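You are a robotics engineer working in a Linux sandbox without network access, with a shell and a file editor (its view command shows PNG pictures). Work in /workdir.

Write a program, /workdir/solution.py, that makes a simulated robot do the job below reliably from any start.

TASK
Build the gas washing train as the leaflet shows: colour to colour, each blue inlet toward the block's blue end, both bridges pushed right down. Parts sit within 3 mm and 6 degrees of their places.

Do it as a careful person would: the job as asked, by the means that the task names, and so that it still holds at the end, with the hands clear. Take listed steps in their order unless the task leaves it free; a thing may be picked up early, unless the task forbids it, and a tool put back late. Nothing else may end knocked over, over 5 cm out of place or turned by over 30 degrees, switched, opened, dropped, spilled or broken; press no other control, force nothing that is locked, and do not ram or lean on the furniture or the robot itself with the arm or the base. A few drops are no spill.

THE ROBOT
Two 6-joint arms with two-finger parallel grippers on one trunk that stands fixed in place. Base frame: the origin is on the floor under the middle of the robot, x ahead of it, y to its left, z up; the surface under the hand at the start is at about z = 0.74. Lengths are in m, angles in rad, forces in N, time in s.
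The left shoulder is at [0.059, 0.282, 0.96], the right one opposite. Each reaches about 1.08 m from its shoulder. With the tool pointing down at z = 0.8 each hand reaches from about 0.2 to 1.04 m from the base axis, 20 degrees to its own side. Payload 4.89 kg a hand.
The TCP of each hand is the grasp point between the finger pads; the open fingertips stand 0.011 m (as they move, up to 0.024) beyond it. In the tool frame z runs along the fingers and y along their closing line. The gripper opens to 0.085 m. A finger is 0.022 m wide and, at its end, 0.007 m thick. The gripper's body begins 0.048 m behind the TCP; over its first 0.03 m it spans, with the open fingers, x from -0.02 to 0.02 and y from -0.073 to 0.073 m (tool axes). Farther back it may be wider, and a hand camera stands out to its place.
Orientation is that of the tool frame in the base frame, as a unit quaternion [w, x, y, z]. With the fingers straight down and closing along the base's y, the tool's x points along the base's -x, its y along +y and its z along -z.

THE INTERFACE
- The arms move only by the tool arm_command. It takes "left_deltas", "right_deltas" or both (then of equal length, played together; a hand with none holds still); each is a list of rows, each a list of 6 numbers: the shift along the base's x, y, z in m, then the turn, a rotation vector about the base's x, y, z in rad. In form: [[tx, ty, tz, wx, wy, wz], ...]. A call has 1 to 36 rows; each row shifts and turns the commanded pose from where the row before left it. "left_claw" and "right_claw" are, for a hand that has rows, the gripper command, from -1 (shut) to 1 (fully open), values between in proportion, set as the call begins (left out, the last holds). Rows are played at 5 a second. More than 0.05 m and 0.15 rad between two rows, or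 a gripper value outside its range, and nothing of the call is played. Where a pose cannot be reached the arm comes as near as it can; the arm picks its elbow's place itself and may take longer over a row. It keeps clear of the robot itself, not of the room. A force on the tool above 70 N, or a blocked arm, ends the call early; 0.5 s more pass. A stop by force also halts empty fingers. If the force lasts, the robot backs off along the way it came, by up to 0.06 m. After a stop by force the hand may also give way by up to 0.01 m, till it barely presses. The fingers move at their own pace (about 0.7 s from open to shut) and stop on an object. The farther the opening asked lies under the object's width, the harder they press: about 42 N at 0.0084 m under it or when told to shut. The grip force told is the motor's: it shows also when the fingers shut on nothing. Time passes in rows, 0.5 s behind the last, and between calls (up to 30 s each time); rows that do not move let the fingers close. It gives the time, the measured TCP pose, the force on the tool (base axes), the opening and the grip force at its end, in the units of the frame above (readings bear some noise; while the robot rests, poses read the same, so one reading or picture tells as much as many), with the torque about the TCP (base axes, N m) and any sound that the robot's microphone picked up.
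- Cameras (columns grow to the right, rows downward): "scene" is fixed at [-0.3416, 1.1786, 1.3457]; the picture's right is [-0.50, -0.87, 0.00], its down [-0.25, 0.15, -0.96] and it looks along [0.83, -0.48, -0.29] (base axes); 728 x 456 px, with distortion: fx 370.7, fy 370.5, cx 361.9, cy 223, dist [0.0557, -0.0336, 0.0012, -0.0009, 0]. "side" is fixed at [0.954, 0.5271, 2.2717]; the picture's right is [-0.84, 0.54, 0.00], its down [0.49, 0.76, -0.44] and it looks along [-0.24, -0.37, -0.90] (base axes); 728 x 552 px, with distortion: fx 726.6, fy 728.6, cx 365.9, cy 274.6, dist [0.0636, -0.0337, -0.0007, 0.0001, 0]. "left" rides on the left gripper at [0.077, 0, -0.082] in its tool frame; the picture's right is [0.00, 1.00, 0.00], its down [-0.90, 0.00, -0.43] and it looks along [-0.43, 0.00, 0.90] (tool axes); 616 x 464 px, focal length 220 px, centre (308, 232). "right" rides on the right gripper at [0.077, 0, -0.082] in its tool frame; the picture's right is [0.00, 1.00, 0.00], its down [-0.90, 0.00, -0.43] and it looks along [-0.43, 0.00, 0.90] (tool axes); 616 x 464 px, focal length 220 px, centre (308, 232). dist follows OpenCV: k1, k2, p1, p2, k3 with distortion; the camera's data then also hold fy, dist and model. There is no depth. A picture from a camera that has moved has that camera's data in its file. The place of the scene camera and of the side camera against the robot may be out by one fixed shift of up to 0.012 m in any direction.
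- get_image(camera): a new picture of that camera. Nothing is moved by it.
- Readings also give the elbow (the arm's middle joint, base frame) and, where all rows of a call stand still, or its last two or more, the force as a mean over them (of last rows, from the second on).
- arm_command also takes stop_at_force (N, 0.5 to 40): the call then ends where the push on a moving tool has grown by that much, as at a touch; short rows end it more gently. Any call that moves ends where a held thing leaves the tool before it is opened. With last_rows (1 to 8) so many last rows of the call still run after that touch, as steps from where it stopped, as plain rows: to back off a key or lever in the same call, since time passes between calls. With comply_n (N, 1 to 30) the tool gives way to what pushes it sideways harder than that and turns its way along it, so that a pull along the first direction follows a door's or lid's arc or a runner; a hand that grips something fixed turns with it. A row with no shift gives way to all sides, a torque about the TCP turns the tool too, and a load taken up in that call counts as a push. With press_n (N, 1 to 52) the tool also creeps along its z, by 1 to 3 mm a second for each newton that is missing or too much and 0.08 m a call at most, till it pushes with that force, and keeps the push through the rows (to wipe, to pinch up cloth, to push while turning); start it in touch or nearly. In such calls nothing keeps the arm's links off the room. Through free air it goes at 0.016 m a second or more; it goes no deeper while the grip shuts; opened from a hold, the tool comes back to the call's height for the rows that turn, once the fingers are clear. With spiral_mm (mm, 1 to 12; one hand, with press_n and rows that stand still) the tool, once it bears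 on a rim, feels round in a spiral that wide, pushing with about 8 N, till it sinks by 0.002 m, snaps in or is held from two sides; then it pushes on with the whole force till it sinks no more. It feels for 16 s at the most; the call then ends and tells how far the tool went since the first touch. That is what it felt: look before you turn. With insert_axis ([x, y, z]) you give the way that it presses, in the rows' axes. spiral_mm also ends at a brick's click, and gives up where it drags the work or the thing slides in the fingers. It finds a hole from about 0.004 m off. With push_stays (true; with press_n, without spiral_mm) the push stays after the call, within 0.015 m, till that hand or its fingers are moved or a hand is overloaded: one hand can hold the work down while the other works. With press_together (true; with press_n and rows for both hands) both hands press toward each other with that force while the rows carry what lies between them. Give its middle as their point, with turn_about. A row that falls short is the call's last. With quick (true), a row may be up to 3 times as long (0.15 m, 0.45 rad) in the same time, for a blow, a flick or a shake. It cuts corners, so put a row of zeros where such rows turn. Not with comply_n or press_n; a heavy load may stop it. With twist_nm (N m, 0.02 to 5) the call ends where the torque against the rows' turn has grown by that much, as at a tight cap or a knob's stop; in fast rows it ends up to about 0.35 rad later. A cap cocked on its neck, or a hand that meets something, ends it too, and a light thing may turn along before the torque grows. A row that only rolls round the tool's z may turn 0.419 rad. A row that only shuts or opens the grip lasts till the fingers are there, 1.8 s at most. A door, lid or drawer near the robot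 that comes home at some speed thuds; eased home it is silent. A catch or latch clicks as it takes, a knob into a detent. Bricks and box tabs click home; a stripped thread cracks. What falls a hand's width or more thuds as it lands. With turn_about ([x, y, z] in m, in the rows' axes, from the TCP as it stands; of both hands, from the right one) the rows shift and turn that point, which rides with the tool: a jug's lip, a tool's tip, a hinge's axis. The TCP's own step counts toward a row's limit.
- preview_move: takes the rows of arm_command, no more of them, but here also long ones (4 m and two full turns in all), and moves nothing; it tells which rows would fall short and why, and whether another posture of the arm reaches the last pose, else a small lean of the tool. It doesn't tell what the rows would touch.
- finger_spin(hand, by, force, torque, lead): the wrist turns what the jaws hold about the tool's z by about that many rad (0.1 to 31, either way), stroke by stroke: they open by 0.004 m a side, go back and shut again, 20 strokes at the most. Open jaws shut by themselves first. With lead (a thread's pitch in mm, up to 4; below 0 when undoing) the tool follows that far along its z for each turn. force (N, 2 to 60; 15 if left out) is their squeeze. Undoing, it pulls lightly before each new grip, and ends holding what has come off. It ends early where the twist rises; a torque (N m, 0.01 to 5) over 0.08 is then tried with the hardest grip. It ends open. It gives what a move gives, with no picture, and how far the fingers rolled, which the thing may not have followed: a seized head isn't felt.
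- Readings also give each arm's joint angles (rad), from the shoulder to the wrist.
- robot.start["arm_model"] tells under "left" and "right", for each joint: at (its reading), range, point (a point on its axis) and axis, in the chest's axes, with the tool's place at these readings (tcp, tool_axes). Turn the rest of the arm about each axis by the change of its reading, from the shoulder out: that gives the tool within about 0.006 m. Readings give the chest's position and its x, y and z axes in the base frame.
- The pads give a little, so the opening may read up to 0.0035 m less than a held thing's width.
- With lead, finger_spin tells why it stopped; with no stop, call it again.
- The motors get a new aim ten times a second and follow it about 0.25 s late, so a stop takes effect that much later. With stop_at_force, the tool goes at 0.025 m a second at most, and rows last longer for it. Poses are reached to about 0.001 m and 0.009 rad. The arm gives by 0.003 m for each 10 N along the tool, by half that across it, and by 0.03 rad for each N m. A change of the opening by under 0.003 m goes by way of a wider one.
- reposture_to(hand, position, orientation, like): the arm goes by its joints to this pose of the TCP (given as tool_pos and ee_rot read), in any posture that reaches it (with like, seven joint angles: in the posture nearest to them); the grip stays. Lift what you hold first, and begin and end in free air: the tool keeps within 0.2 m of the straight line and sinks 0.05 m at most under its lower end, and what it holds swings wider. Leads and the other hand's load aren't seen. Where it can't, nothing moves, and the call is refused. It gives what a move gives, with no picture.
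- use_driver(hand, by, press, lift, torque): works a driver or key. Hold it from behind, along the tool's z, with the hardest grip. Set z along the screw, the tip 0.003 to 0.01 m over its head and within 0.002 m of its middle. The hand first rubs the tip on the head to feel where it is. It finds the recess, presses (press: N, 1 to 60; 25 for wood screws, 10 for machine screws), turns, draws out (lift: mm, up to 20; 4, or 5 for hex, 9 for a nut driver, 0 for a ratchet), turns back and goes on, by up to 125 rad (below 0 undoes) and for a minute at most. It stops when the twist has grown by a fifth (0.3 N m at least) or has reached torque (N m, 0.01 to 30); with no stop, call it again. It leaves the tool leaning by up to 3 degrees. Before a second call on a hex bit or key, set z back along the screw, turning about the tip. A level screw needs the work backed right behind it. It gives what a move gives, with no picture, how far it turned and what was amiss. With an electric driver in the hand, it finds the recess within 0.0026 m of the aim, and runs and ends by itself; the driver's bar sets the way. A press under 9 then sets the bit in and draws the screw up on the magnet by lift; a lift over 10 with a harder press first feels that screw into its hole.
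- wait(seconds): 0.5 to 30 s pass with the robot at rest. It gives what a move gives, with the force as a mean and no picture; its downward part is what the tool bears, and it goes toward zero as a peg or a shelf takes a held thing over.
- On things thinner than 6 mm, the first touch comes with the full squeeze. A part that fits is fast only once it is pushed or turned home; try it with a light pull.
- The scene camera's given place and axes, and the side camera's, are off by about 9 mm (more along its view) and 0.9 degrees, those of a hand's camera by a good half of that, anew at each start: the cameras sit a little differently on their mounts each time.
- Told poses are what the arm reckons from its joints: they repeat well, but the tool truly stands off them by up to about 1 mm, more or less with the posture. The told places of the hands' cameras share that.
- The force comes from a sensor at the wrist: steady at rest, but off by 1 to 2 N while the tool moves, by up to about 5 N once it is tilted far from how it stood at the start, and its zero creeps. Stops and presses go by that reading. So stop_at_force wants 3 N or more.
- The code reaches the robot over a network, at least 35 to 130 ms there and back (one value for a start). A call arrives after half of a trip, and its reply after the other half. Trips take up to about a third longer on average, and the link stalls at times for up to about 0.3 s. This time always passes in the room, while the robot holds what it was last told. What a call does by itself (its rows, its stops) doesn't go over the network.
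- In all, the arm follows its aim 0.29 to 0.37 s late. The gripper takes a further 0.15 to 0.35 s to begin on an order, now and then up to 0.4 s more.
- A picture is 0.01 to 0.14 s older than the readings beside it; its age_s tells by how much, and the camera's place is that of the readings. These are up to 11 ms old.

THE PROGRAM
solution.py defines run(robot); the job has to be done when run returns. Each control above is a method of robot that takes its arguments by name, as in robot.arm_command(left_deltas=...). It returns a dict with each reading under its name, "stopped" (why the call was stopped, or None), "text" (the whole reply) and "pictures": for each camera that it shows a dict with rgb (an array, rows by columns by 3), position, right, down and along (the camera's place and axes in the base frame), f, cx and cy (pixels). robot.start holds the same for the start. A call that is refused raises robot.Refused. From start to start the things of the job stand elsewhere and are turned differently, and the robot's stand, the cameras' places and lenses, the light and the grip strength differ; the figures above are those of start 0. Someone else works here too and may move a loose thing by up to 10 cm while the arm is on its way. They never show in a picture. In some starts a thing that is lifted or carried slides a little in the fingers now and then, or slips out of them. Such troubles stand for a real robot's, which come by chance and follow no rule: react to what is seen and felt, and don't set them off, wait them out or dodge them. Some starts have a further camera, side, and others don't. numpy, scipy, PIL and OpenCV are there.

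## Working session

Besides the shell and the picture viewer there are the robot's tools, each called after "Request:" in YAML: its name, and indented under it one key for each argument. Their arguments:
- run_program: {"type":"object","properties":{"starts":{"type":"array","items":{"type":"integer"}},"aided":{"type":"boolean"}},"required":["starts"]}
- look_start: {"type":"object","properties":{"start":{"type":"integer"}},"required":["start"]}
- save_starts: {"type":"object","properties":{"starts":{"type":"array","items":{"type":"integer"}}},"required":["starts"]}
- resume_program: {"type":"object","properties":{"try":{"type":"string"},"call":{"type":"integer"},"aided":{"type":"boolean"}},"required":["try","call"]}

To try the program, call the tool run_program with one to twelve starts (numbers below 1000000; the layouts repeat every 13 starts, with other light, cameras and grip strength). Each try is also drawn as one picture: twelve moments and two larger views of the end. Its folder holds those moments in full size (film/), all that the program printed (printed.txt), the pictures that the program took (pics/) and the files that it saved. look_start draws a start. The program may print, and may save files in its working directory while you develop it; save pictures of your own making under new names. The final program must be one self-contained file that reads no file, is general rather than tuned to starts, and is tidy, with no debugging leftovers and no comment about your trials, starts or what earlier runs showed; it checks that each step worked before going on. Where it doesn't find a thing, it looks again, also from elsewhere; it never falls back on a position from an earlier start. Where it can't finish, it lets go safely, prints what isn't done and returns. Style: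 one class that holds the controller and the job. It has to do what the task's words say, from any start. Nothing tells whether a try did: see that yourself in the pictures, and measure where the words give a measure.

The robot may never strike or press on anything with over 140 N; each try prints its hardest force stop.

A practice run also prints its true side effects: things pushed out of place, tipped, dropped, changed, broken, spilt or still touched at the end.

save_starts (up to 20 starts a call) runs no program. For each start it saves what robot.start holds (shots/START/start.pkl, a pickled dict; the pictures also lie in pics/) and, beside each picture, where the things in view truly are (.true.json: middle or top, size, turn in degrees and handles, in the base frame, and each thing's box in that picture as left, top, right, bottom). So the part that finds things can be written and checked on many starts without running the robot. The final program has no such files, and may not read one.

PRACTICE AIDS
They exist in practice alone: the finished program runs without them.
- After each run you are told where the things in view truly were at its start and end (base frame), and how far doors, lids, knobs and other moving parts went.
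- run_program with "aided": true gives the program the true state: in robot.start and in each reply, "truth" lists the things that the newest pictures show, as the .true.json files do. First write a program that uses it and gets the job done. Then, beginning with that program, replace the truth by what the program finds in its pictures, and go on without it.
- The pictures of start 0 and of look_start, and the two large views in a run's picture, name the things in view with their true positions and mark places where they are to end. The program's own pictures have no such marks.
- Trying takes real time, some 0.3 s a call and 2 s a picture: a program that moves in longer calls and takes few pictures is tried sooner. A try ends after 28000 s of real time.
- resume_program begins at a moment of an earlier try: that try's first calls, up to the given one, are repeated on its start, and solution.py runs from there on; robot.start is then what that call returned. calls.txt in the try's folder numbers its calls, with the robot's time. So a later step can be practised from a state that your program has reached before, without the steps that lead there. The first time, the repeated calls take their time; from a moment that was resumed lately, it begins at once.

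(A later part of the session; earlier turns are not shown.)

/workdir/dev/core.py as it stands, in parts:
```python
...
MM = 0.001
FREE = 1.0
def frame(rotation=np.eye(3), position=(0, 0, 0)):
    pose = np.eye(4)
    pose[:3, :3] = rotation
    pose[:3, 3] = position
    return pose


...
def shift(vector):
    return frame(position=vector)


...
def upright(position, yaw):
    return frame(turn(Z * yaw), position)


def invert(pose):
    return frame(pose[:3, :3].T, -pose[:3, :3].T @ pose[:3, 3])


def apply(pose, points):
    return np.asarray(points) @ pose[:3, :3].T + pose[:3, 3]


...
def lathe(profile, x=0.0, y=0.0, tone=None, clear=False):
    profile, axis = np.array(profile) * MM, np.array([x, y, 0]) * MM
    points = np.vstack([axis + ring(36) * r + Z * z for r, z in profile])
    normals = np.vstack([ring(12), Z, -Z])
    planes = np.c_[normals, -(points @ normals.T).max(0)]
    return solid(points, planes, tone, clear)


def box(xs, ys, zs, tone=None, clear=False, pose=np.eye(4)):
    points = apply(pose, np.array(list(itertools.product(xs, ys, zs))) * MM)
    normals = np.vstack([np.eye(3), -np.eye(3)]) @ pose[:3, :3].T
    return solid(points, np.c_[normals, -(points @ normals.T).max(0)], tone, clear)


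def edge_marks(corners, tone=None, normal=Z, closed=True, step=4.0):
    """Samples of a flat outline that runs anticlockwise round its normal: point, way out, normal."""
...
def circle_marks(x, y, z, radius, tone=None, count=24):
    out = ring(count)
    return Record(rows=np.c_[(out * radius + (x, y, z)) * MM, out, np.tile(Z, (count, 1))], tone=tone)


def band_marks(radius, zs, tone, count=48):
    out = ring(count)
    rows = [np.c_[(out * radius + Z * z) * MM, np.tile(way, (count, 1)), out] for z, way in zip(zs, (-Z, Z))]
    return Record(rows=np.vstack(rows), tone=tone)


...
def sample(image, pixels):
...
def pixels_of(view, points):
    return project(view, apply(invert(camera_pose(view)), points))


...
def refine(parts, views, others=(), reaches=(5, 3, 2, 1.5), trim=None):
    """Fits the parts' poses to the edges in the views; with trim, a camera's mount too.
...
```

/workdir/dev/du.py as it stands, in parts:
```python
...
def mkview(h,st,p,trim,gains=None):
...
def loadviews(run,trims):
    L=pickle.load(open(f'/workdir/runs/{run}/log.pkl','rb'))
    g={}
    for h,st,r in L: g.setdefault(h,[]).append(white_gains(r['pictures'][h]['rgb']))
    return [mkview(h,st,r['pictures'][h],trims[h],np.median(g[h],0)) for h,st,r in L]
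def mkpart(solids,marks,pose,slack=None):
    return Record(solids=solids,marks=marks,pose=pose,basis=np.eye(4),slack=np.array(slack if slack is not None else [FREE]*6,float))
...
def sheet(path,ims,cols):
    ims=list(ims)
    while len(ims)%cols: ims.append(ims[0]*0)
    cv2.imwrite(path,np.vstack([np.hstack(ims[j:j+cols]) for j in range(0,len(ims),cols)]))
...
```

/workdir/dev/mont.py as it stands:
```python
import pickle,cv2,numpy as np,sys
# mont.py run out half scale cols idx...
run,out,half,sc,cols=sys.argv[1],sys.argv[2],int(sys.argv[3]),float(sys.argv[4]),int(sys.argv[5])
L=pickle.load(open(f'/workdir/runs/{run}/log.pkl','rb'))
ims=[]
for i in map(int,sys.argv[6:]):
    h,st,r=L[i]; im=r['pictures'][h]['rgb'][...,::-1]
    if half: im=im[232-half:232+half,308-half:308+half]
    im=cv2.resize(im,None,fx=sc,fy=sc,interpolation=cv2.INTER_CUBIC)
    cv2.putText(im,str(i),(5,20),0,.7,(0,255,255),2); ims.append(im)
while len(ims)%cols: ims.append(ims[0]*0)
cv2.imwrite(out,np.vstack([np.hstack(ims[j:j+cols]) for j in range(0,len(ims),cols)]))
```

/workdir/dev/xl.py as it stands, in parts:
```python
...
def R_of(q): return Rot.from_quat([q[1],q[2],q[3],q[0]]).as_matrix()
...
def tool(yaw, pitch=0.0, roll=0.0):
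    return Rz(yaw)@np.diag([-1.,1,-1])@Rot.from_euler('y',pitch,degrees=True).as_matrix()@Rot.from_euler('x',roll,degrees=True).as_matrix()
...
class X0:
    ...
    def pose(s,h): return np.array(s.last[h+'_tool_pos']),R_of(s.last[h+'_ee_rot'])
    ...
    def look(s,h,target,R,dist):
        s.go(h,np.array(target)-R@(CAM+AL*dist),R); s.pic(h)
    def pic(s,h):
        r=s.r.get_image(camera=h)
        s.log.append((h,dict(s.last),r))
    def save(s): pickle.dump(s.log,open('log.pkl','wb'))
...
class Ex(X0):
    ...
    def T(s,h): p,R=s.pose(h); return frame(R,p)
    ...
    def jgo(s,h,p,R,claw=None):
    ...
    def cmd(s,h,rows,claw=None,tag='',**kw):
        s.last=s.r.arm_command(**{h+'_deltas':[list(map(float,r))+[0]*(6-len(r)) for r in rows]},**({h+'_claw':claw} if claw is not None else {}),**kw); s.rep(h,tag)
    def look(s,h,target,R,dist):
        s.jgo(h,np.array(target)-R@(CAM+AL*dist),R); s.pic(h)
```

View /workdir/v/a.png

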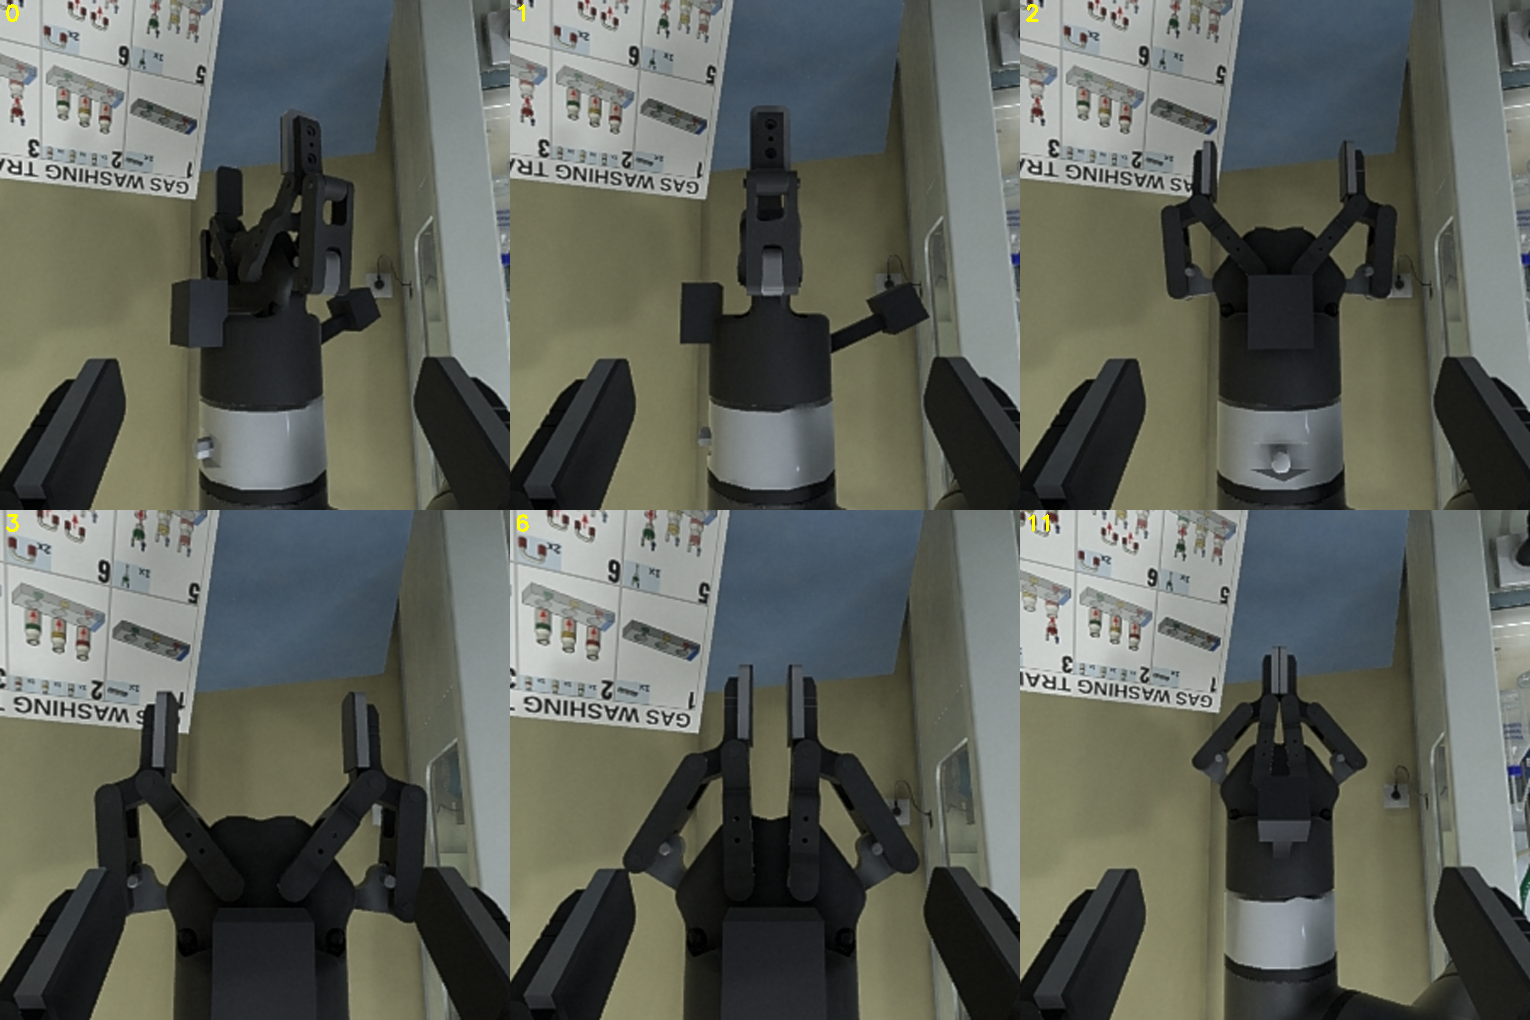

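View /workdir/v/b.png

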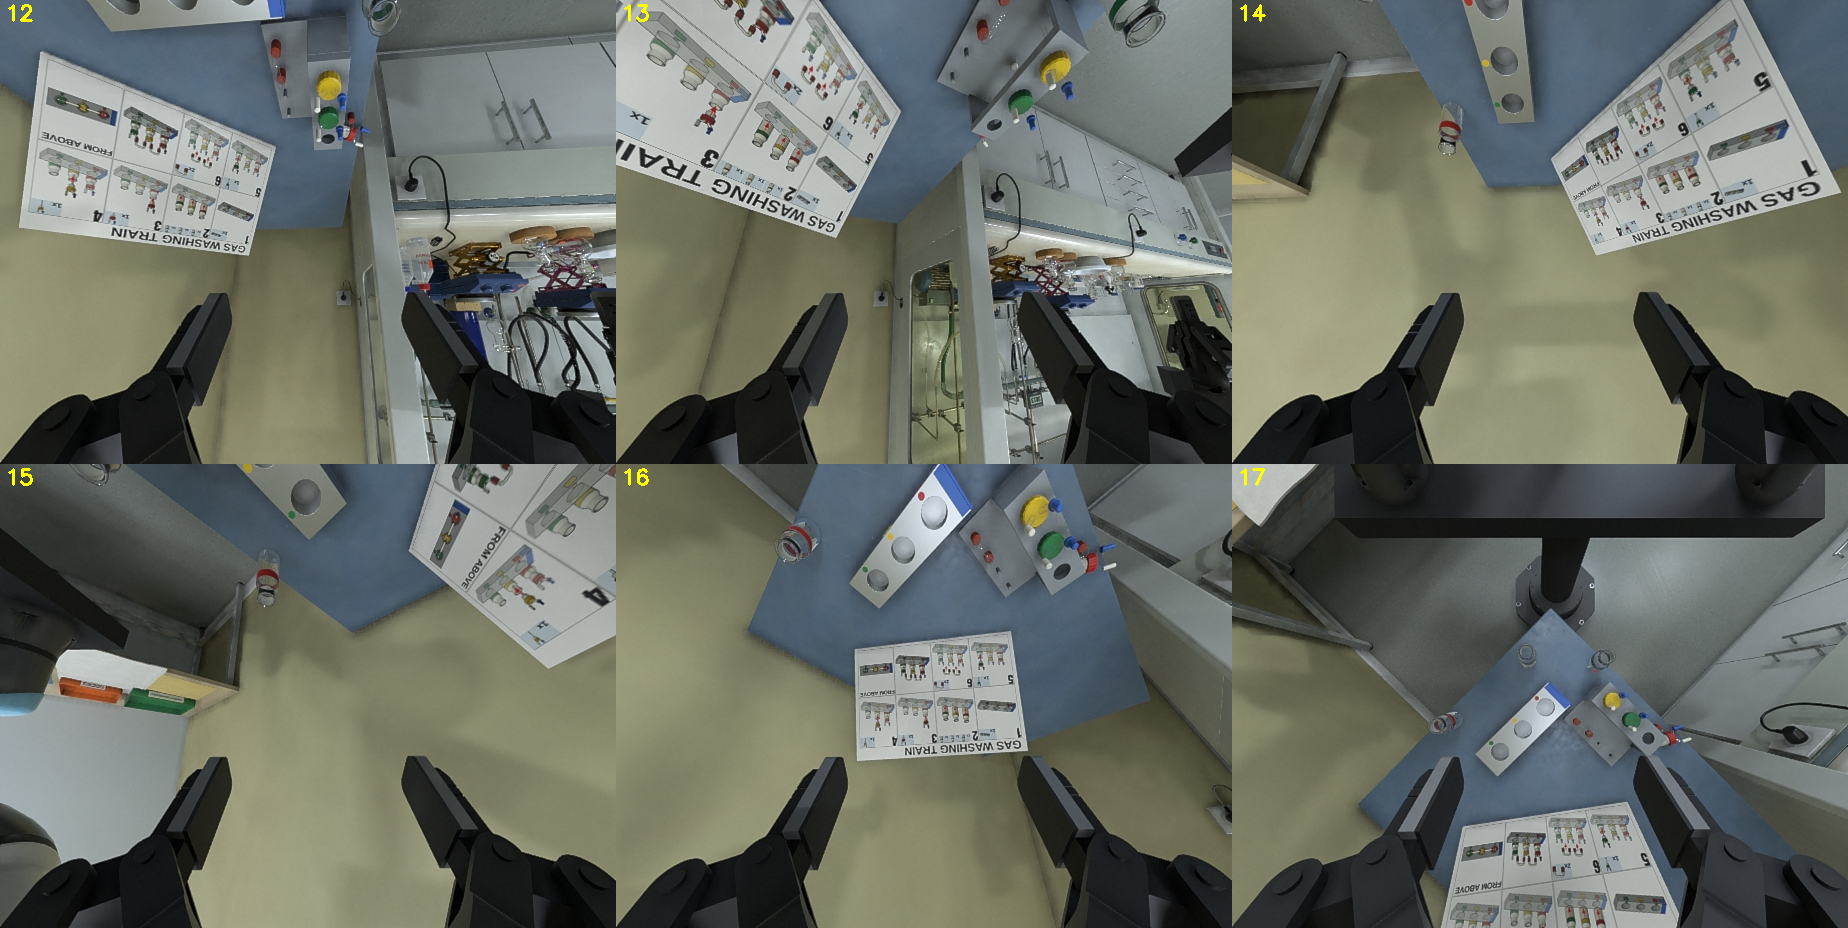

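```bash
cd /workdir
cat > dev/models0.py <<'E'
from du import *
def block0():
    H=34
    marks=[edge_marks([(-106,-38,H),(122,-38,H),(122,38,H),(-106,38,H)],closed=False),edge_marks([(-106.2,-35,H),(-106.2,35,H)],'blue',closed=False,step=3)]
    for k,c in zip((-1,0,1),('red','yellow','green')):
        marks+=[circle_marks(k*76,0,H,21.5),circle_marks(k*76,-29.7,H,5.2,c,16)]
    return mkpart([box((-126,122),(-38,38),(0,H))],marks,np.eye(4),[FREE,FREE,FREE,0,0,FREE])
E
cat > dev/t7.py <<'E'
import sys; sys.path.insert(0,'dev')
from models0 import *
from kin import *
trims={'right':np.eye(4),'left':np.eye(4)}
V=loadviews('005_start17',trims)
L=pickle.load(open('runs/005_start17/log.pkl','rb'))
b=block0(); b.pose=upright([0.641,-0.14,0.74],np.radians(-46))@shift([.002,0,0])
refine([b],V[12:18],reaches=(8,5,3,2,1.5,1.5),trim=trims['right']); print(b.pose[:3,3],b.support,trims['right'])
def ortho_gripper(i,axis):
    v=V[i]; st=L[i][1]; T=frame(R_of(st['left_ee_rot']),st['left_tool_pos'])
    u,w=np.meshgrid(np.arange(660)/3-110,np.arange(690)/3-190)
    P=np.stack([u*(axis==0),u*(axis==1),w],-1)*MM
    im=sample(v.image,pixels_of(v,apply(T,P)))[...,::-1]; im=np.ascontiguousarray(np.clip(255*(np.clip(im,0,255)/160)**.7,0,255).astype('u1'))
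    for k in range(-100,101,20): cv2.line(im,((k+110)*3,0),((k+110)*3,690),(0,200,0) if k else (0,0,255),1); cv2.putText(im,str(k),((k+110)*3,12),0,.4,(0,255,255))
    for k in range(-180,41,20): cv2.line(im,(0,(k+190)*3),(660,(k+190)*3),(0,200,0) if k else (0,0,255),1); cv2.putText(im,str(k),(0,(k+190)*3),0,.4,(0,255,255))
    return im
ims=[ortho_gripper(1,0),ortho_gripper(3,1),ortho_gripper(4,1)]
def ortho(v,z):
    u,w=np.meshgrid(np.arange(660)*.0025-.1,.9-np.arange(690)*.0025)
    im=np.ascontiguousarray(np.clip(sample(v.image,pixels_of(v,np.stack([u,w,0*u+z],-1)))[...,::-1],0,255).astype('u1'))
    for k in np.arange(0,1.5,.2): cv2.line(im,(int((k+.1)*400),0),(int((k+.1)*400),690),(0,200,0),1); cv2.putText(im,'%.1f'%k,(int((k+.1)*400),12),0,.4,(0,255,255))
    for k in np.arange(-.8,.9,.2): cv2.line(im,(0,int((.9-k)*400)),(660,int((.9-k)*400)),(0,200,0),1); cv2.putText(im,'%.1f'%k,(0,int((.9-k)*400)),0,.4,(0,255,255))
    return im
ims+=[ortho(V[16],.74),ortho(V[17],.74),ortho(V[13],.74)]
sheet('v/a.png',ims,3)
E
python3 dev/t7.py
```

```text
[ 0.6427 -0.1431  0.7405] 0.9958246346555324 [[ 1.     -0.0041  0.004  -0.0046]
 [ 0.0041  1.      0.0013 -0.0055]
 [-0.004  -0.0013  1.      0.009 ]
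 [ 0.      0.      0.      1.    ]]
```

View /workdir/v/a.png

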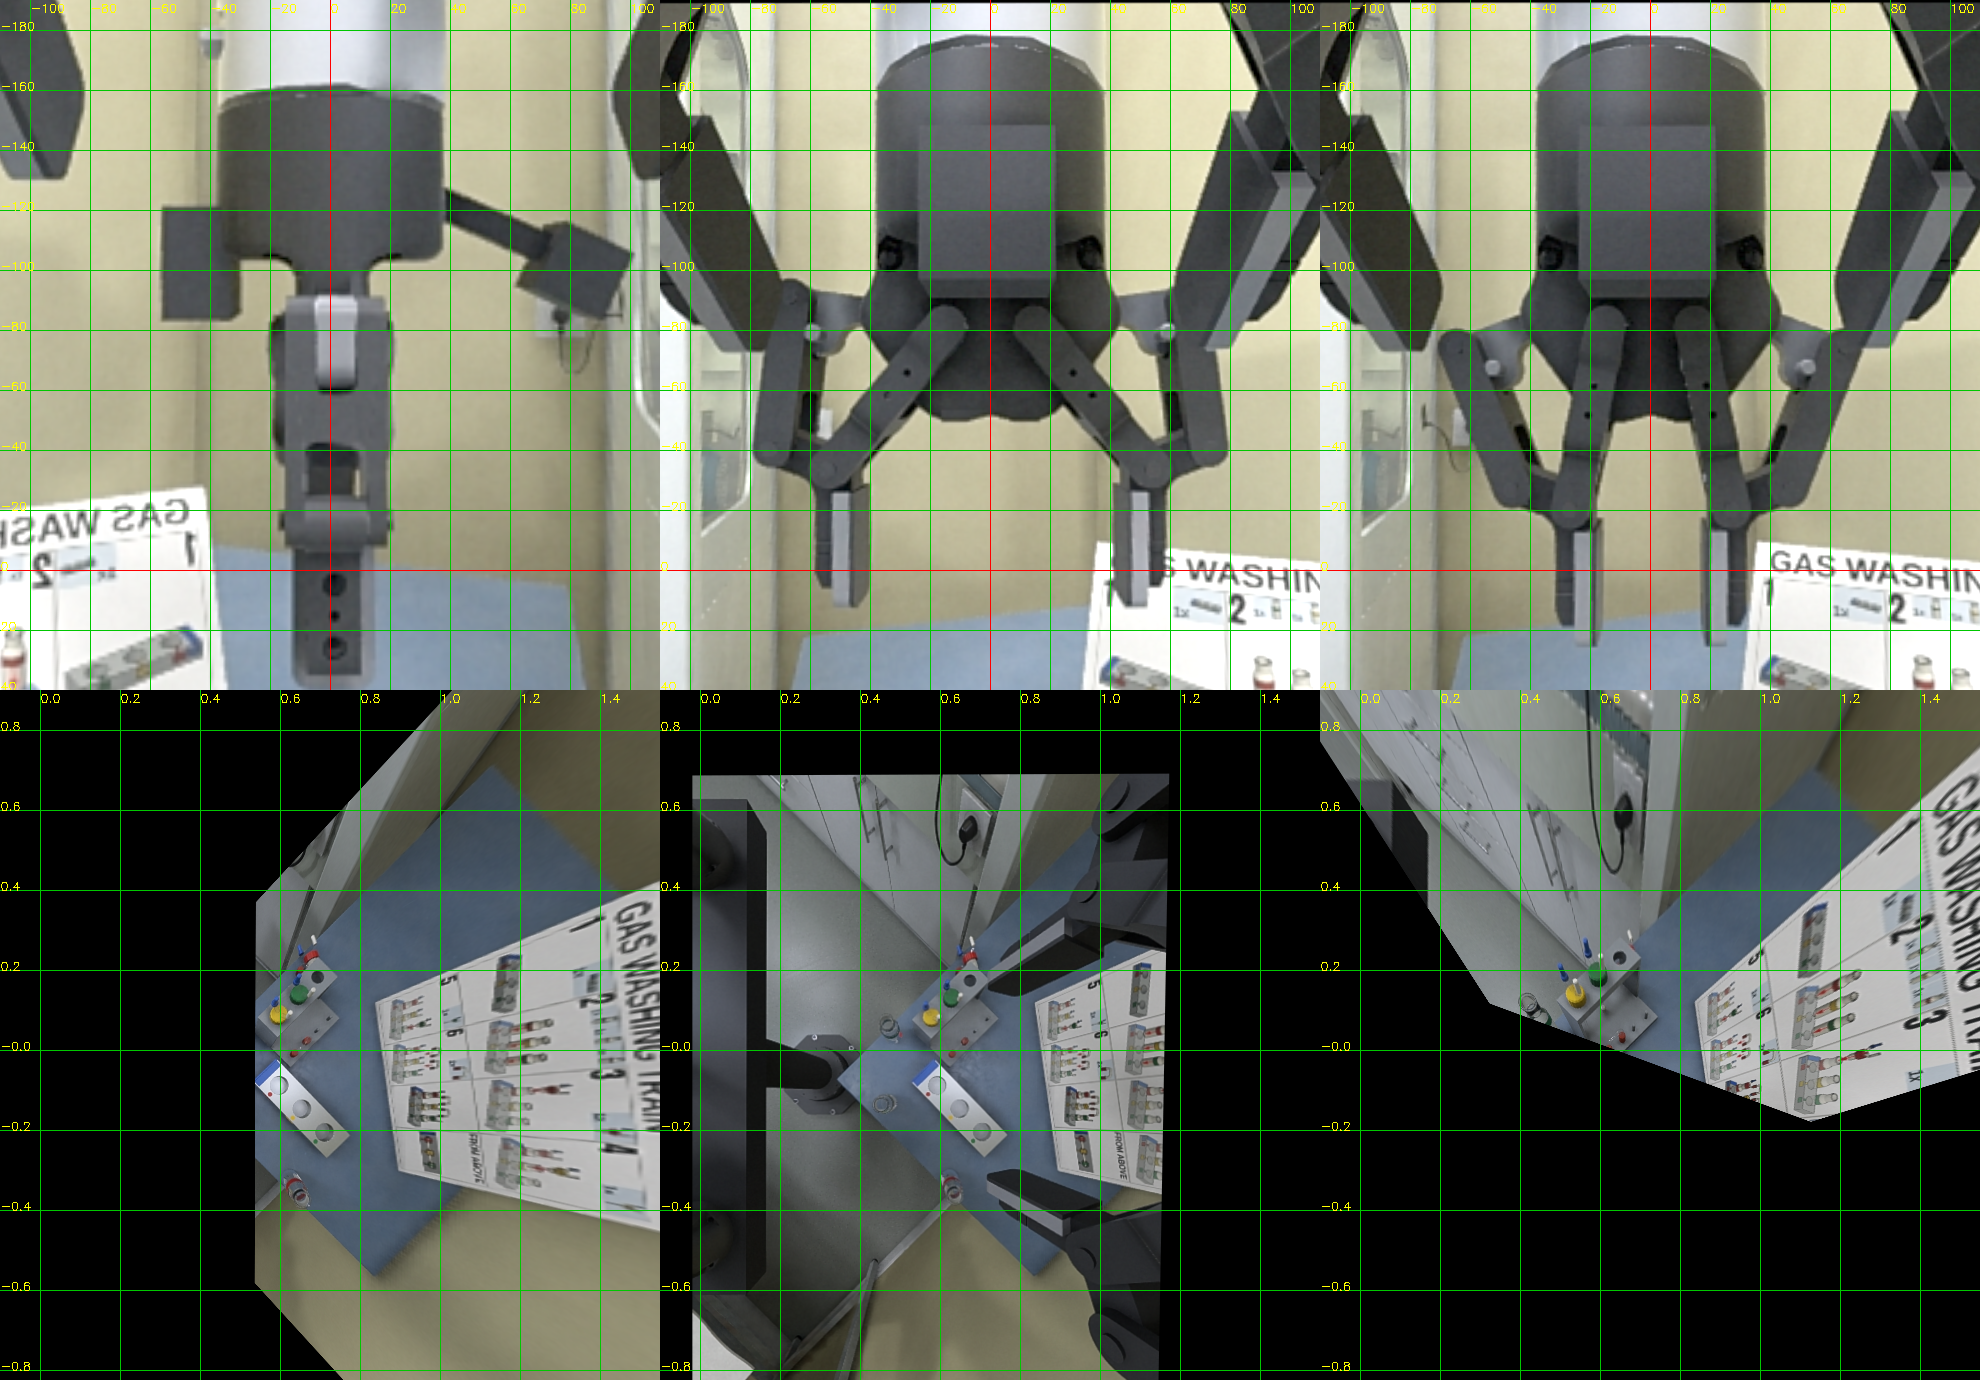

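```bash
cd /workdir
cat > dev/parts.py <<'E'
from kin import *

COLOURS = ("red", "yellow", "green")
PITCH, BLOCK_TOP, SOCKET_FLOOR = 76, 34, 6
BOTTLE_TOP, NIPPLE_X, NIPPLE_TOP, SLEEVE_X = 105, 17, 52, 21
DIP_TUBE = {"red": 45, "yellow": 85, "green": 85}
ANY_POSE = (FREE,) * 6
STANDING = (FREE, FREE, 0.3 * MM, 0, 0, FREE)


def new_part(kind, colour, solids, marks=(), slack=ANY_POSE):
    return Record(kind=kind, colour=colour, name=f"{colour} {kind}" if colour else kind, solids=solids,
                  marks=list(marks), pose=None, basis=np.eye(4), slack=np.array(slack, float),
                  support=0.0, samples=0)


def block_model():
    top = BLOCK_TOP
    marks = [edge_marks([(-106, -38, top), (122, -38, top), (122, 38, top), (-106, 38, top)], closed=False),
             edge_marks([(-106.2, -35, top), (-106.2, 35, top)], "blue", closed=False, step=3)]
    for index, colour in enumerate(COLOURS):
        x = (index - 1) * PITCH
        marks += [circle_marks(x, 0, top, 21.5), circle_marks(x, -29.7, top, 5.2, colour, 16)]
    return new_part("block", None, [box((-126, 122), (-38, 38), (0, top))], marks, STANDING)


def bottle_model(colour):
    solids = [lathe([(20.8, 0), (20.8, 76)], clear=True), lathe([(17, 76), (17, BOTTLE_TOP)], clear=True)]
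    return new_part("bottle", colour, solids, [band_marks(20.8, (53.2, 68.5), colour)],
                    (FREE, FREE, 0.3 * MM, 0, 0, 0))


def head_model(colour):
    nipple = [(3.87, NIPPLE_TOP - 1.8), (2.9, NIPPLE_TOP - 0.3)]
    solids = [lathe([(16.8, 0), (16.8, 14), (14.8, 15.9)], tone=colour),
              lathe([(10.3, -21), (11.8, -18), (12.25, 0)], tone="white"),
              lathe([(3.87, 32)] + nipple, x=NIPPLE_X, tone="white"),
              lathe([(3.87, 35.5)] + nipple, x=-NIPPLE_X, tone="blue"),
              lathe([(5.95, 30.3), (5.95, 35.5)], x=-NIPPLE_X, tone="blue"),
              box((-19, 19), (-3.5, 3.5), (16, 31), clear=True),
              lathe([(4.5 if colour == "green" else 3.2, -DIP_TUBE[colour]), (3.2, -21)], clear=True)]
    return new_part("head", colour, solids)


def bridge_model():
    solids = [lathe([(7.55, 0), (7.55, 19)], x=side * SLEEVE_X, tone="red") for side in (-1, 1)]
    solids += [lathe([(4.5, 19), (4.5, 40)], x=side * SLEEVE_X, clear=True) for side in (-1, 1)]
    solids += [box((-23, 23), (-4.5, 4.5), (37, 46), clear=True)]
    return new_part("bridge", None, solids)
E
cat > solution.py <<'E'
import sys; sys.path.insert(0,'/workdir/dev')
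from xl import *
from parts import *
from du import mkview
def run(robot):
    x=Ex(robot); h='right'; trim=np.eye(4)
    def view():
        x.pic(h); _,st,r=x.log[-1]; return mkview(h,st,r['pictures'][h],trim)
    def obs(): x.pic('left')
    def down(d,step=.002,**kw):
        n=int(np.ceil(abs(d)/step)); x.cmd(h,[[0,0,-d/n]]*n,tag='down %.3f'%d,**kw)
    def show(p): print('   ',p.name,np.round(p.pose[:3,3],4),np.round(Rotation.from_matrix(p.pose[:3,:3]).as_euler('xyz',degrees=True),1),round(p.support,2),p.samples)
    def claw(w): x.cmd(h,[[0]],max(-1,w/.0852*2-1),tag='claw')
    b=block_model(); b.pose=upright([0.641,-0.14,0.74],np.radians(-46))@shift([.002,0,0]); b.slack[2]=FREE
    V=[]
    for yaw,pit in[(0,0),(90,20),(-90,20),(-45,-15),(-120,0)]:
        x.look(h,b.pose[:3,3]+[0,0,.034],tool(yaw,pit),.3); x.log.pop(); V.append(view())
    refine([b],V,reaches=(12,8,5,3,2,1.5,1.5),trim=trim); show(b); print(trim)
    bots={}
    for c,p,k in(('yellow',[.471,-.129,.7395],0),('green',[.483,.039,.7395],1)):
        t=bottle_model(c); t.pose=shift(p); bots[c]=t
        x.jgo(h,np.array(p)+[0,0,.15],tool(-46),claw=.5); v=view(); refine([t],V+[v],[b]); show(t)
        x.jgo(h,t.pose[:3,3]+[0,0,.056+.0225],tool(-46)); claw(0)
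        x.cmd(h,[[0,0,.03]]*5+[[0]],tag='lift')
        S=apply(b.pose,[k*.076,0,0])
        x.jgo(h,S+[0,0,.0785+.10],tool(-46)); x.jgo(h,S+[0,0,.0785+.044],tool(-46))
        v=view(); t.pose=shift(x.T(h)[:3,3]-[0,0,.0785]); t.slack=np.array([.003,.003,.001,.01,.01,0]); refine([t],[v],[b]); show(t); print('socket',S)
        down(.05,.004,stop_at_force=8); view(); claw(.06); x.cmd(h,[[0,0,.03]]*3+[[0]]); v=view()
        t.pose=shift(S+[0,0,.006]); t.slack=np.array([FREE,FREE,FREE,0,0,0]); refine([t],[v],[b]); show(t)
        x.cmd(h,[[0,0,.03]]*2+[[0]])
    hs={}
    for c,p,k in(('yellow',[.574,.047,.84],0),('green',[.613,.087,.84],1)):
        t=head_model(c); t.pose=upright(p,np.radians(-45)); hs[c]=t
        x.jgo(h,np.array(p)+[0,0,.16],tool(-45),claw=.3); x.jgo(h,np.array(p)+[0,0,.09],tool(-45)); v=view(); refine([t],V+[v],[b]); show(t)
        x.jgo(h,t.pose[:3,3]+[0,0,.002+.0234],tool(-45)); claw(0); rel=invert(x.T(h))@t.pose
        down(-.02,.004); x.cmd(h,[[0,0,.03]]*4+[[0]],tag='lift')
        S=apply(b.pose,[k*.076,0,0])
        x.jgo(h,S+[0,0,.0254+.111+.095],tool(-46)); x.jgo(h,S+[0,0,.0254+.111+.03],tool(-46))
        v=view(); t.pose=x.T(h)@rel; refine([t],[v],[b]); show(t); print('socket',S)
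        down(.04,.002,stop_at_force=5); view(); down(.005,.001,stop_at_force=10); claw(.05); x.cmd(h,[[0,0,.03]]*2+[[0]]); v=view()
        t.pose=upright(S+[0,0,.111],np.radians(-46)); refine([t],[v],[b]); show(t)
        x.cmd(h,[[0,0,.03]]*2+[[0]])
    M=apply(b.pose,[.038,0,.16])
    R=tool(-46-70,-50); 
    try: x.jgo('left',[.6,.1,1.1],tool(-46)); 
    except AssertionError as e: print(e)
    t=bridge_model(); t.pose=upright([.641,.003,.758],np.radians(45))
    x.jgo('left',[.45,.3,1.15],tool(0))
    x.jgo(h,[.641,.003,1.0],tool(45),claw=-.5); x.jgo(h,[.641,.003,.88],tool(45)); v=view(); refine([t],V+[v],[b]); show(t)
    x.jgo(h,t.pose[:3,3]+[0,0,.034+.0245],tool(45)); claw(0); rel=invert(x.T(h))@t.pose
    for i in range(4): down(-.005,.001)
    x.cmd(h,[[0,0,.03]]*6+[[0]],tag='lift')
    x.jgo(h,M+[0,0,.0585+.05],tool(-46)); x.jgo(h,M+[0,0,.0585+.012],tool(-46)); v=view()
    t.pose=x.T(h)@rel; refine([t,hs['yellow'],hs['green']],[v],[b]); [show(q) for q in(t,hs['yellow'],hs['green'])]
    A=apply(hs['yellow'].pose,[.017,0,.052]); B=apply(hs['green'].pose,[-.017,0,.052]); print(A,B,np.linalg.norm(A-B))
    d=(A+B)/2-t.pose[:3,3]; print('corr',d)
    x.cmd(h,[[d[0],d[1],0],[0]]); down(.007)
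    for i in range(11): down(.002,.001,stop_at_force=15)
    view(); claw(.025); x.cmd(h,[[0,0,.02]]*2+[[0]]); v=view()
    t.pose=upright((A+B)/2-[0,0,.014],np.radians(-46)); refine([t,hs['yellow'],hs['green']],[v],[b]); [show(q) for q in(t,hs['yellow'],hs['green'])]
    x.cmd(h,[[0,0,.03]]*3+[[0]])
    x.look(h,M,tool(44,-50),.2)
    x.save()
E
```

```text
(no output)
```

Request:
run_program:
  starts: [4]
  aided: true

```text
start 4: the program ran to its end; ended at 157 s after 112 calls; force stops 0; side effects: none; picture: runs/006_start4/film.png
truly, at the start (base frame, m): bottle block middle [0.641, -0.14, 0.757], turned -46.0 degrees; red banded gas bottle middle [0.622, -0.315, 0.792], turned -5.0 degrees; red bottle head middle [0.672, 0.216, 0.756], turned 18.0 degrees; yellow banded gas bottle middle [0.471, -0.129, 0.792], turned -36.0 degrees; yellow bottle head middle [0.574, 0.047, 0.823], turned -45.0 degrees; green banded gas bottle middle [0.483, 0.039, 0.792], turned -43.0 degrees; green bottle head middle [0.613, 0.087, 0.823], turned -45.0 degrees; glass bridge middle [0.641, 0.003, 0.781], turned 45.0 degrees; glass bridge middle [0.66, 0.177, 0.763], turned -45.0 degrees; right hotplate plug middle [0.663, 0.494, 0.786], turned -45.0 degrees; head rack middle [0.638, 0.062, 0.79], turned -45.0 degrees
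truly, at the end (base frame, m): bottle block middle [0.641, -0.14, 0.757], turned -46.0 degrees; red banded gas bottle middle [0.622, -0.315, 0.792], turned -5.0 degrees; red bottle head middle [0.672, 0.216, 0.756], turned 18.0 degrees; yellow banded gas bottle middle [0.644, -0.141, 0.801], turned -31.0 degrees; yellow bottle head middle [0.643, -0.141, 0.837], turned -36.0 degrees; green banded gas bottle middle [0.718, -0.365, 0.761], turned -116.0 degrees; green bottle head middle [0.775, -0.231, 0.764], turned -89.0 degrees; glass bridge middle [0.653, 0.014, 0.759], turned -32.0 degrees; glass bridge middle [0.66, 0.177, 0.763], turned -45.0 degrees; head rack middle [0.638, 0.062, 0.79], turned -45.0 degrees; gas train leaflet middle [0.957, -0.076, 0.873], turned -82.0 degrees
0095] None F [-0.4, 0.3, 0.0] T [-0.04, -0.05, 0.01] w 0.0088 37.7 131.2 []
jgo err [ 0.0003  0.0003 -0.0007] [ 0.6695 -0.169   0.9704] None F [0.0, -0.7, 0.9] T [0.11, -0.02, 0.02] w 0.0088 38.1 132.4 []
    bridge [ 0.6687 -0.1699  0.9113] [  0.9   2.  -47.9] 0.82 79
    yellow head [ 0.6426 -0.1432  0.8543] [ -3.   -0.1 -31.1] 0.76 118
    green head [ 0.6423 -0.1424  1.0648] [ -4.2   4.  -51.4] 0.0 0
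[ 0.6585 -0.1496  0.9062] [ 0.6369 -0.1296  1.1177] 0.21346170932820166
corr [-0.021   0.0303  0.1007]
 [ 0.6484 -0.139   0.9707] None F [-0.6, -0.7, 0.5] T [0.12, -0.13, 0.01] w 0.0088 37.6 133.6 []
down 0.007 [ 0.6489 -0.1392  0.9658] None F [-0.4, -0.6, 5.2] T [0.01, -0.1, 0.01] w 0.0088 37.1 135.2 []
down 0.002 [ 0.6487 -0.1387  0.9657] None F [0.3, -0.9, 9.2] T [-0.04, 0.0, 0.01] w 0.0088 37.8 136.3 []
down 0.002 [ 0.6489 -0.1391  0.9656] None F [-0.6, -0.3, 13.4] T [0.05, -0.12, -0.01] w 0.0088 37.9 137.4 []
down 0.002 [ 0.6495 -0.1381  0.965 ] None F [0.0, 0.6, 16.8] T [0.06, -0.03, 0.0] w 0.0088 38.1 138.6 []
down 0.002 [ 0.6482 -0.139   0.9589] None F [0.7, 0.3, 6.9] T [-0.1, 0.09, 0.02] w 0.0092 37.4 139.7 []
down 0.002 [ 0.649  -0.1385  0.9569] None F [0.9, 0.6, 8.0] T [-0.03, 0.03, 0.02] w 0.0092 37.9 140.8 []
down 0.002 [ 0.6492 -0.1389  0.9555] None F [1.1, 0.6, 8.3] T [-0.06, 0.08, 0.01] w 0.0092 38.0 141.9 []
down 0.002 [ 0.6489 -0.1388  0.9525] None F [0.4, 0.4, 7.4] T [-0.05, 0.0, 0.02] w 0.0092 37.6 143.1 []
down 0.002 [ 0.6497 -0.1383  0.9507] None F [1.0, 0.7, 8.0] T [-0.06, 0.04, 0.03] w 0.0095 37.2 144.2 []
down 0.002 [ 0.649  -0.1381  0.9489] None F [1.8, 1.6, 7.7] T [-0.03, 0.06, 0.01] w 0.0095 37.7 145.4 []
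down 0.002 [ 0.6491 -0.1383  0.9466] None F [2.1, 1.7, 6.6] T [-0.05, -0.05, 0.02] w 0.0095 37.6 146.5 []
down 0.002 [ 0.6493 -0.1383  0.9442] None F [1.9, 1.3, 6.2] T [0.01, -0.07, 0.02] w 0.0095 38.0 147.6 []
claw [ 0.6497 -0.1379  0.9443] None F [-0.9, 0.0, 0.6] T [0.01, -0.13, 0.0] w 0.0248 0.1 150.0 []
 [ 0.6483 -0.1391  0.9811] None F [0.0, -0.6, 0.3] T [0.08, 0.0, -0.01] w 0.0248 0.0 151.3 ['heard: thud']
    bridge [ 0.6477 -0.1396  0.998 ] [  0.   0. -46.] 0.0 66
    yellow head [ 0.6433 -0.1417  0.8539] [ -0.3   0.2 -35.1] 0.8 123
    green head [ 0.6423 -0.1424  1.0648] [ -4.2   4.  -51.4] 0.0 0
 [ 0.6481 -0.1393  1.0715] None F [-0.4, -0.5, 0.1] T [0.07, -0.07, -0.02] w 0.0248 0.0 153.0 []
jgo err [ 0.0002  0.0004 -0.0006] [ 0.6109 -0.2254  0.9565] None F [1.6, -0.8, 1.7] T [-0.02, 0.24, 0.12] w 0.0248 0.0 157.1 []
```

```bash
cd /workdir; sed -n 5,88p runs/006_start4/printed.txt | sed 's/jgo err //; s/ None F/ F/' | cut -c1-190
```

```text
[ 0.0002 -0.0006 -0.0002] [ 0.6686 -0.097   0.9627] F [-0.6, 0.0, 0.8] T [-0.02, -0.09, 0.02] w 0.0853 0.0 17.8 []
    block [ 0.6427 -0.1421  0.7406] [ -0.    0.  -45.7] 0.99 1364
[[ 1.      0.004   0.0017 -0.0028]
 [-0.004   0.9999  0.0094  0.0008]
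 [-0.0016 -0.0095  1.      0.0033]
 [ 0.      0.      0.      1.    ]]
[ 0.0001  0.0003 -0.0001] [ 0.4711 -0.1287  0.8894] F [0.1, -0.3, 0.2] T [0.05, 0.02, 0.03] w 0.0645 0.0 21.1 []
    yellow bottle [ 0.4706 -0.13    0.7395] [-0.  0.  0.] 0.9 115
[-0.0004 -0.0004  0.0001] [ 0.4702 -0.1304  0.8181] F [-0.5, -0.3, 0.8] T [0.03, -0.09, 0.02] w 0.0645 0.0 22.6 []
claw [ 0.4702 -0.1304  0.8182] F [-0.2, 0.0, 1.1] T [-0.01, -0.02, 0.0] w 0.0408 37.9 24.8 []
lift [ 0.47   -0.1304  0.9682] F [0.2, -0.4, -0.3] T [0.06, 0.02, -0.02] w 0.0408 38.0 26.9 []
[0.0012 0.0006 0.0002] [ 0.6439 -0.1415  0.9193] F [-1.2, -0.5, 0.1] T [0.05, -0.18, 0.0] w 0.0408 37.9 28.8 []
[-0.0005 -0.0001  0.0003] [ 0.6422 -0.1422  0.8634] F [-0.1, -0.3, 0.0] T [0.04, -0.02, 0.01] w 0.0408 37.8 30.2 []
    yellow bottle [ 0.6412 -0.1419  0.7849] [ 0. -0. -0.] 1.0 25
socket [ 0.6427 -0.1421  0.7406]
down 0.050 [ 0.6422 -0.142   0.8269] stopped in row 12 (right hand): the force on the tool changed by as much as was asked; the commanded pose now lies on the row's line, as far along as the
claw [ 0.6421 -0.1421  0.8269] F [-0.5, -0.2, 1.2] T [0.03, -0.09, 0.01] w 0.06 0.0 34.8 []
 [ 0.6423 -0.142   0.9171] F [-0.2, -0.1, 0.0] T [0.01, -0.04, -0.01] w 0.06 0.2 36.3 []
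    yellow bottle [ 0.6406 -0.1396  0.7569] [-0.  0.  0.] 1.0 10
 [ 0.6419 -0.1424  0.9767] F [-0.6, -0.1, 0.3] T [0.01, -0.11, 0.0] w 0.06 0.1 37.8 []
[0.0003 0.0007 0.0004] [0.4833 0.0397 0.8899] F [-0.1, -0.1, 0.1] T [0.03, -0.04, 0.02] w 0.064 0.1 40.2 []
    green bottle [0.4816 0.0371 0.7394] [-0. -0.  0.] 0.86 115
[-0.0003 -0.0001 -0.    ] [0.4813 0.037  0.8179] F [0.0, 0.1, 1.3] T [-0.03, 0.0, 0.01] w 0.064 0.0 41.6 []
claw [0.4814 0.037  0.818 ] F [-0.2, 0.1, 1.7] T [-0.05, -0.02, 0.01] w 0.0415 37.4 43.6 []
lift [0.4814 0.0369 0.9678] F [-0.1, -0.3, -0.6] T [0.03, 0.0, 0.01] w 0.0415 37.6 45.5 []
[-0.0003 -0.0004  0.0005] [ 0.6955 -0.1969  0.9196] F [-0.5, 0.1, -0.1] T [-0.03, -0.08, -0.01] w 0.0413 36.7 48.3 []
[ 0.0002 -0.0001 -0.0004] [ 0.696  -0.1966  0.8627] F [-0.2, -0.8, 0.2] T [0.12, -0.03, 0.01] w 0.0413 37.7 49.6 []
    green bottle [ 0.695  -0.1966  0.7842] [ 0. -0. -0.] 0.4 25
socket [ 0.6958 -0.1965  0.7406]
down 0.050 [ 0.6968 -0.1964  0.848 ] stopped in row 6 (right hand): the force on the tool changed by as much as was asked; the commanded pose now lies on the row's line, as far along as the 
claw [ 0.6967 -0.1963  0.848 ] F [0.1, 0.3, 0.8] T [-0.04, -0.01, 0.01] w 0.0605 0.0 53.2 []
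 [ 0.6961 -0.1963  0.9383] F [0.2, 0.0, 0.5] T [-0.03, 0.0, -0.01] w 0.0605 0.1 54.7 []
    green bottle [ 0.6958 -0.1965  0.7466] [0. 0. 0.] 0.0 3
 [ 0.6958 -0.1964  0.9979] F [0.1, -0.6, 0.3] T [0.08, 0.01, -0.01] w 0.0605 0.1 56.2 []
[0.     0.0002 0.0002] [0.574  0.0472 1.0002] F [-0.1, -0.1, 0.1] T [0.02, -0.02, 0.01] w 0.0555 0.1 58.5 []
[ 0.0001 -0.0001 -0.0001] [0.5741 0.0469 0.9299] F [-0.2, -0.5, 1.0] T [0.05, -0.03, 0.0] w 0.0555 0.0 59.9 []
    yellow head [0.5732 0.046  0.8402] [ -0.1  -0.3 -44.6] 0.64 941
[-0.0002 -0.0003  0.0004] [0.573  0.0457 0.866 ] F [-0.2, 0.2, 1.3] T [-0.04, -0.04, 0.03] w 0.0555 0.0 61.4 []
claw [0.5733 0.0461 0.8664] F [1.9, 1.3, 1.6] T [0.09, -0.05, 0.02] w 0.0335 37.9 63.6 []
down -0.020 [0.5733 0.0462 0.8859] F [-0.6, -0.3, -0.1] T [0.04, -0.1, -0.01] w 0.0335 37.8 65.3 []
lift [0.5732 0.0463 1.0054] F [-0.3, 0.0, 0.1] T [-0.01, -0.04, -0.01] w 0.0333 37.8 67.1 []
[-0.     -0.0005  0.0004] [ 0.6427 -0.1426  0.9724] F [0.1, 0.1, 0.2] T [-0.02, 0.02, 0.0] w 0.0328 37.7 69.2 []
[ 0.0002  0.     -0.    ] [ 0.6429 -0.1421  0.907 ] F [0.2, 0.1, -0.4] T [-0.02, 0.02, -0.01] w 0.0328 37.6 70.5 []
    yellow head [ 0.6417 -0.1419  0.8785] [ -0.8  -2.9 -34.8] 0.55 215
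socket [ 0.6427 -0.1421  0.7406]
down 0.040 [ 0.6435 -0.1419  0.8859] stopped in row 13 (right hand): the force on the tool changed by as much as was asked; the commanded pose now lies on the row's line, as far along as the
down 0.005 [ 0.6434 -0.1418  0.8858] stopped in row 5 (right hand): the force on the tool changed by as much as was asked; the commanded pose now lies on the row's line, as far along as the 
claw [ 0.6434 -0.1418  0.8858] F [-0.6, -0.7, 0.3] T [0.09, -0.08, -0.01] w 0.0495 0.0 77.3 []
 [ 0.6426 -0.1422  0.9457] F [-0.7, -0.4, -0.3] T [0.06, -0.1, -0.03] w 0.0495 0.1 78.6 []
    yellow head [ 0.6428 -0.1422  0.854 ] [ -0.    0.2 -34.8] 0.77 157
 [ 0.6425 -0.1425  1.0054] F [-0.4, -0.4, -0.4] T [0.07, -0.06, 0.0] w 0.0495 0.0 80.1 []
[ 0.0003  0.0008 -0.0003] [0.6133 0.0878 0.9997] F [-0.3, -0.6, 0.5] T [0.08, -0.05, -0.02] w 0.0555 0.0 82.4 []
[ 0.0004 -0.0006  0.0006] [0.6134 0.0864 0.9306] F [-0.2, 0.0, 0.9] T [-0.01, -0.04, 0.01] w 0.0555 0.1 83.8 []
    green head [0.6127 0.0858 0.8398] [ -0.   -0.5 -44.5] 0.7 680
[-0.0002  0.0004  0.0003] [0.6125 0.0862 0.8655] F [0.2, -0.4, 0.8] T [0.07, 0.02, 0.01] w 0.0555 0.0 85.3 []
claw [0.6126 0.0861 0.8655] F [0.3, -0.6, 1.6] T [0.07, 0.04, 0.01] w 0.0335 37.8 87.5 []
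down -0.020 [0.6125 0.0863 0.8851] F [-0.2, -0.3, -0.3] T [0.04, -0.04, -0.01] w 0.0335 38.0 89.2 []
lift [0.6123 0.086  1.005 ] F [-0.4, -0.4, -0.1] T [0.05, -0.07, -0.01] w 0.0335 38.1 90.9 []
[ 0.0003 -0.0003 -0.    ] [ 0.6961 -0.1968  0.972 ] F [0.0, -0.1, 0.3] T [-0.01, 0.0, 0.01] w 0.0335 38.1 93.5 []
[-0.0002  0.0005  0.0004] [ 0.6956 -0.196   0.9074] F [-0.5, 0.0, 0.8] T [0.0, -0.07, 0.0] w 0.0335 37.5 94.8 []
    green head [ 0.6948 -0.1961  0.8855] [ -0.5  -2.3 -44.2] 0.36 134
socket [ 0.6958 -0.1965  0.7406]
down 0.040 [ 0.696  -0.196   0.8674] F [-0.7, 0.1, 0.2] T [-0.02, -0.11, 0.01] w 0.0335 37.9 99.7 []
down 0.005 [ 0.6962 -0.196   0.8621] F [0.0, -0.1, 0.5] T [0.01, -0.03, 0.03] w 0.0335 38.1 101.5 []
claw [ 0.6961 -0.196   0.8621] F [0.0, -0.1, 0.9] T [0.02, -0.02, 0.04] w 0.05 0.0 102.9 []
 [ 0.696  -0.1961  0.9224] F [-0.4, 0.2, 0.0] T [-0.02, -0.07, 0.0] w 0.05 0.2 104.2 []
    green head [ 0.6423 -0.1424  1.0648] [ -4.2   4.  -51.4] 0.0 0
 [ 0.6956 -0.1962  0.9827] F [-0.5, 0.3, -0.4] T [-0.05, -0.08, 0.01] w 0.05 0.0 105.7 []
[-0.0005 -0.0002 -0.0002] [0.5995 0.0998 1.0998] F [-0.2, -0.2, -0.2] T [0.03, -0.03, 0.0] w 0.0853 0.0 108.0 []
[ 0.      0.0005 -0.0002] [0.45   0.3005 1.1498] F [0.4, -0.7, -0.1] T [0.11, 0.04, 0.01] w 0.0853 0.1 110.5 []
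[-0.0001 -0.0005 -0.0006] [0.6409 0.0025 0.9994] F [-0.2, -0.8, 0.1] T [0.11, -0.03, -0.01] w 0.0213 0.1 114.1 []
[ 0.0003 -0.0002 -0.0001] [0.6413 0.0028 0.8799] F [-0.1, -0.5, 0.8] T [0.07, -0.03, 0.02] w 0.0213 0.0 115.8 []
    bridge [0.6398 0.0021 0.7586] [-0.3  0.4 45.4] 0.94 320
[-0.0002  0.0004  0.0005] [0.6396 0.0025 0.8176] F [0.1, -0.8, 0.9] T [0.1, 0.0, 0.03] w 0.0213 0.0 117.3 []
claw [0.6397 0.0025 0.8176] F [-0.2, -0.9, 0.5] T [0.12, -0.08, 0.0] w 0.0088 37.7 118.6 []
down -0.005 [0.6397 0.0028 0.8228] F [0.6, -0.4, 0.3] T [0.04, 0.08, -0.01] w 0.0088 37.7 120.3 []
down -0.005 [0.6396 0.0027 0.8277] F [-0.6, -0.6, 0.4] T [0.1, -0.09, -0.01] w 0.0088 38.0 122.1 []
down -0.005 [0.6394 0.0027 0.8327] F [0.0, -0.5, -0.2] T [0.07, -0.01, -0.01] w 0.0088 37.5 123.8 []
down -0.005 [0.6395 0.0025 0.8377] F [0.2, -0.2, 0.1] T [0.05, 0.01, -0.01] w 0.0088 38.1 125.6 []
lift [0.6394 0.0025 1.0176] F [0.2, 0.0, 0.3] T [0.01, 0.03, -0.01] w 0.0088 37.7 127.7 []
[ 0.0001 -0.0001  0.0004] [ 0.6693 -0.1694  1.0095] F [-0.4, 0.3, 0.0] T [-0.04, -0.05, 0.01] w 0.0088 37.7 131.2 []
[ 0.0003  0.0003 -0.0007] [ 0.6695 -0.169   0.9704] F [0.0, -0.7, 0.9] T [0.11, -0.02, 0.02] w 0.0088 38.1 132.4 []
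    bridge [ 0.6687 -0.1699  0.9113] [  0.9   2.  -47.9] 0.82 79
    yellow head [ 0.6426 -0.1432  0.8543] [ -3.   -0.1 -31.1] 0.76 118
```

```bash
cd /workdir; python3 -c "
import pickle;print(len(pickle.load(open('runs/006_start4/log.pkl','rb'))))"; python3 dev/mont.py 006_start4 v/a.png 200 1 4 5 6 7 8 9 10 11 12 13 14 15 16
```

```text
26
```

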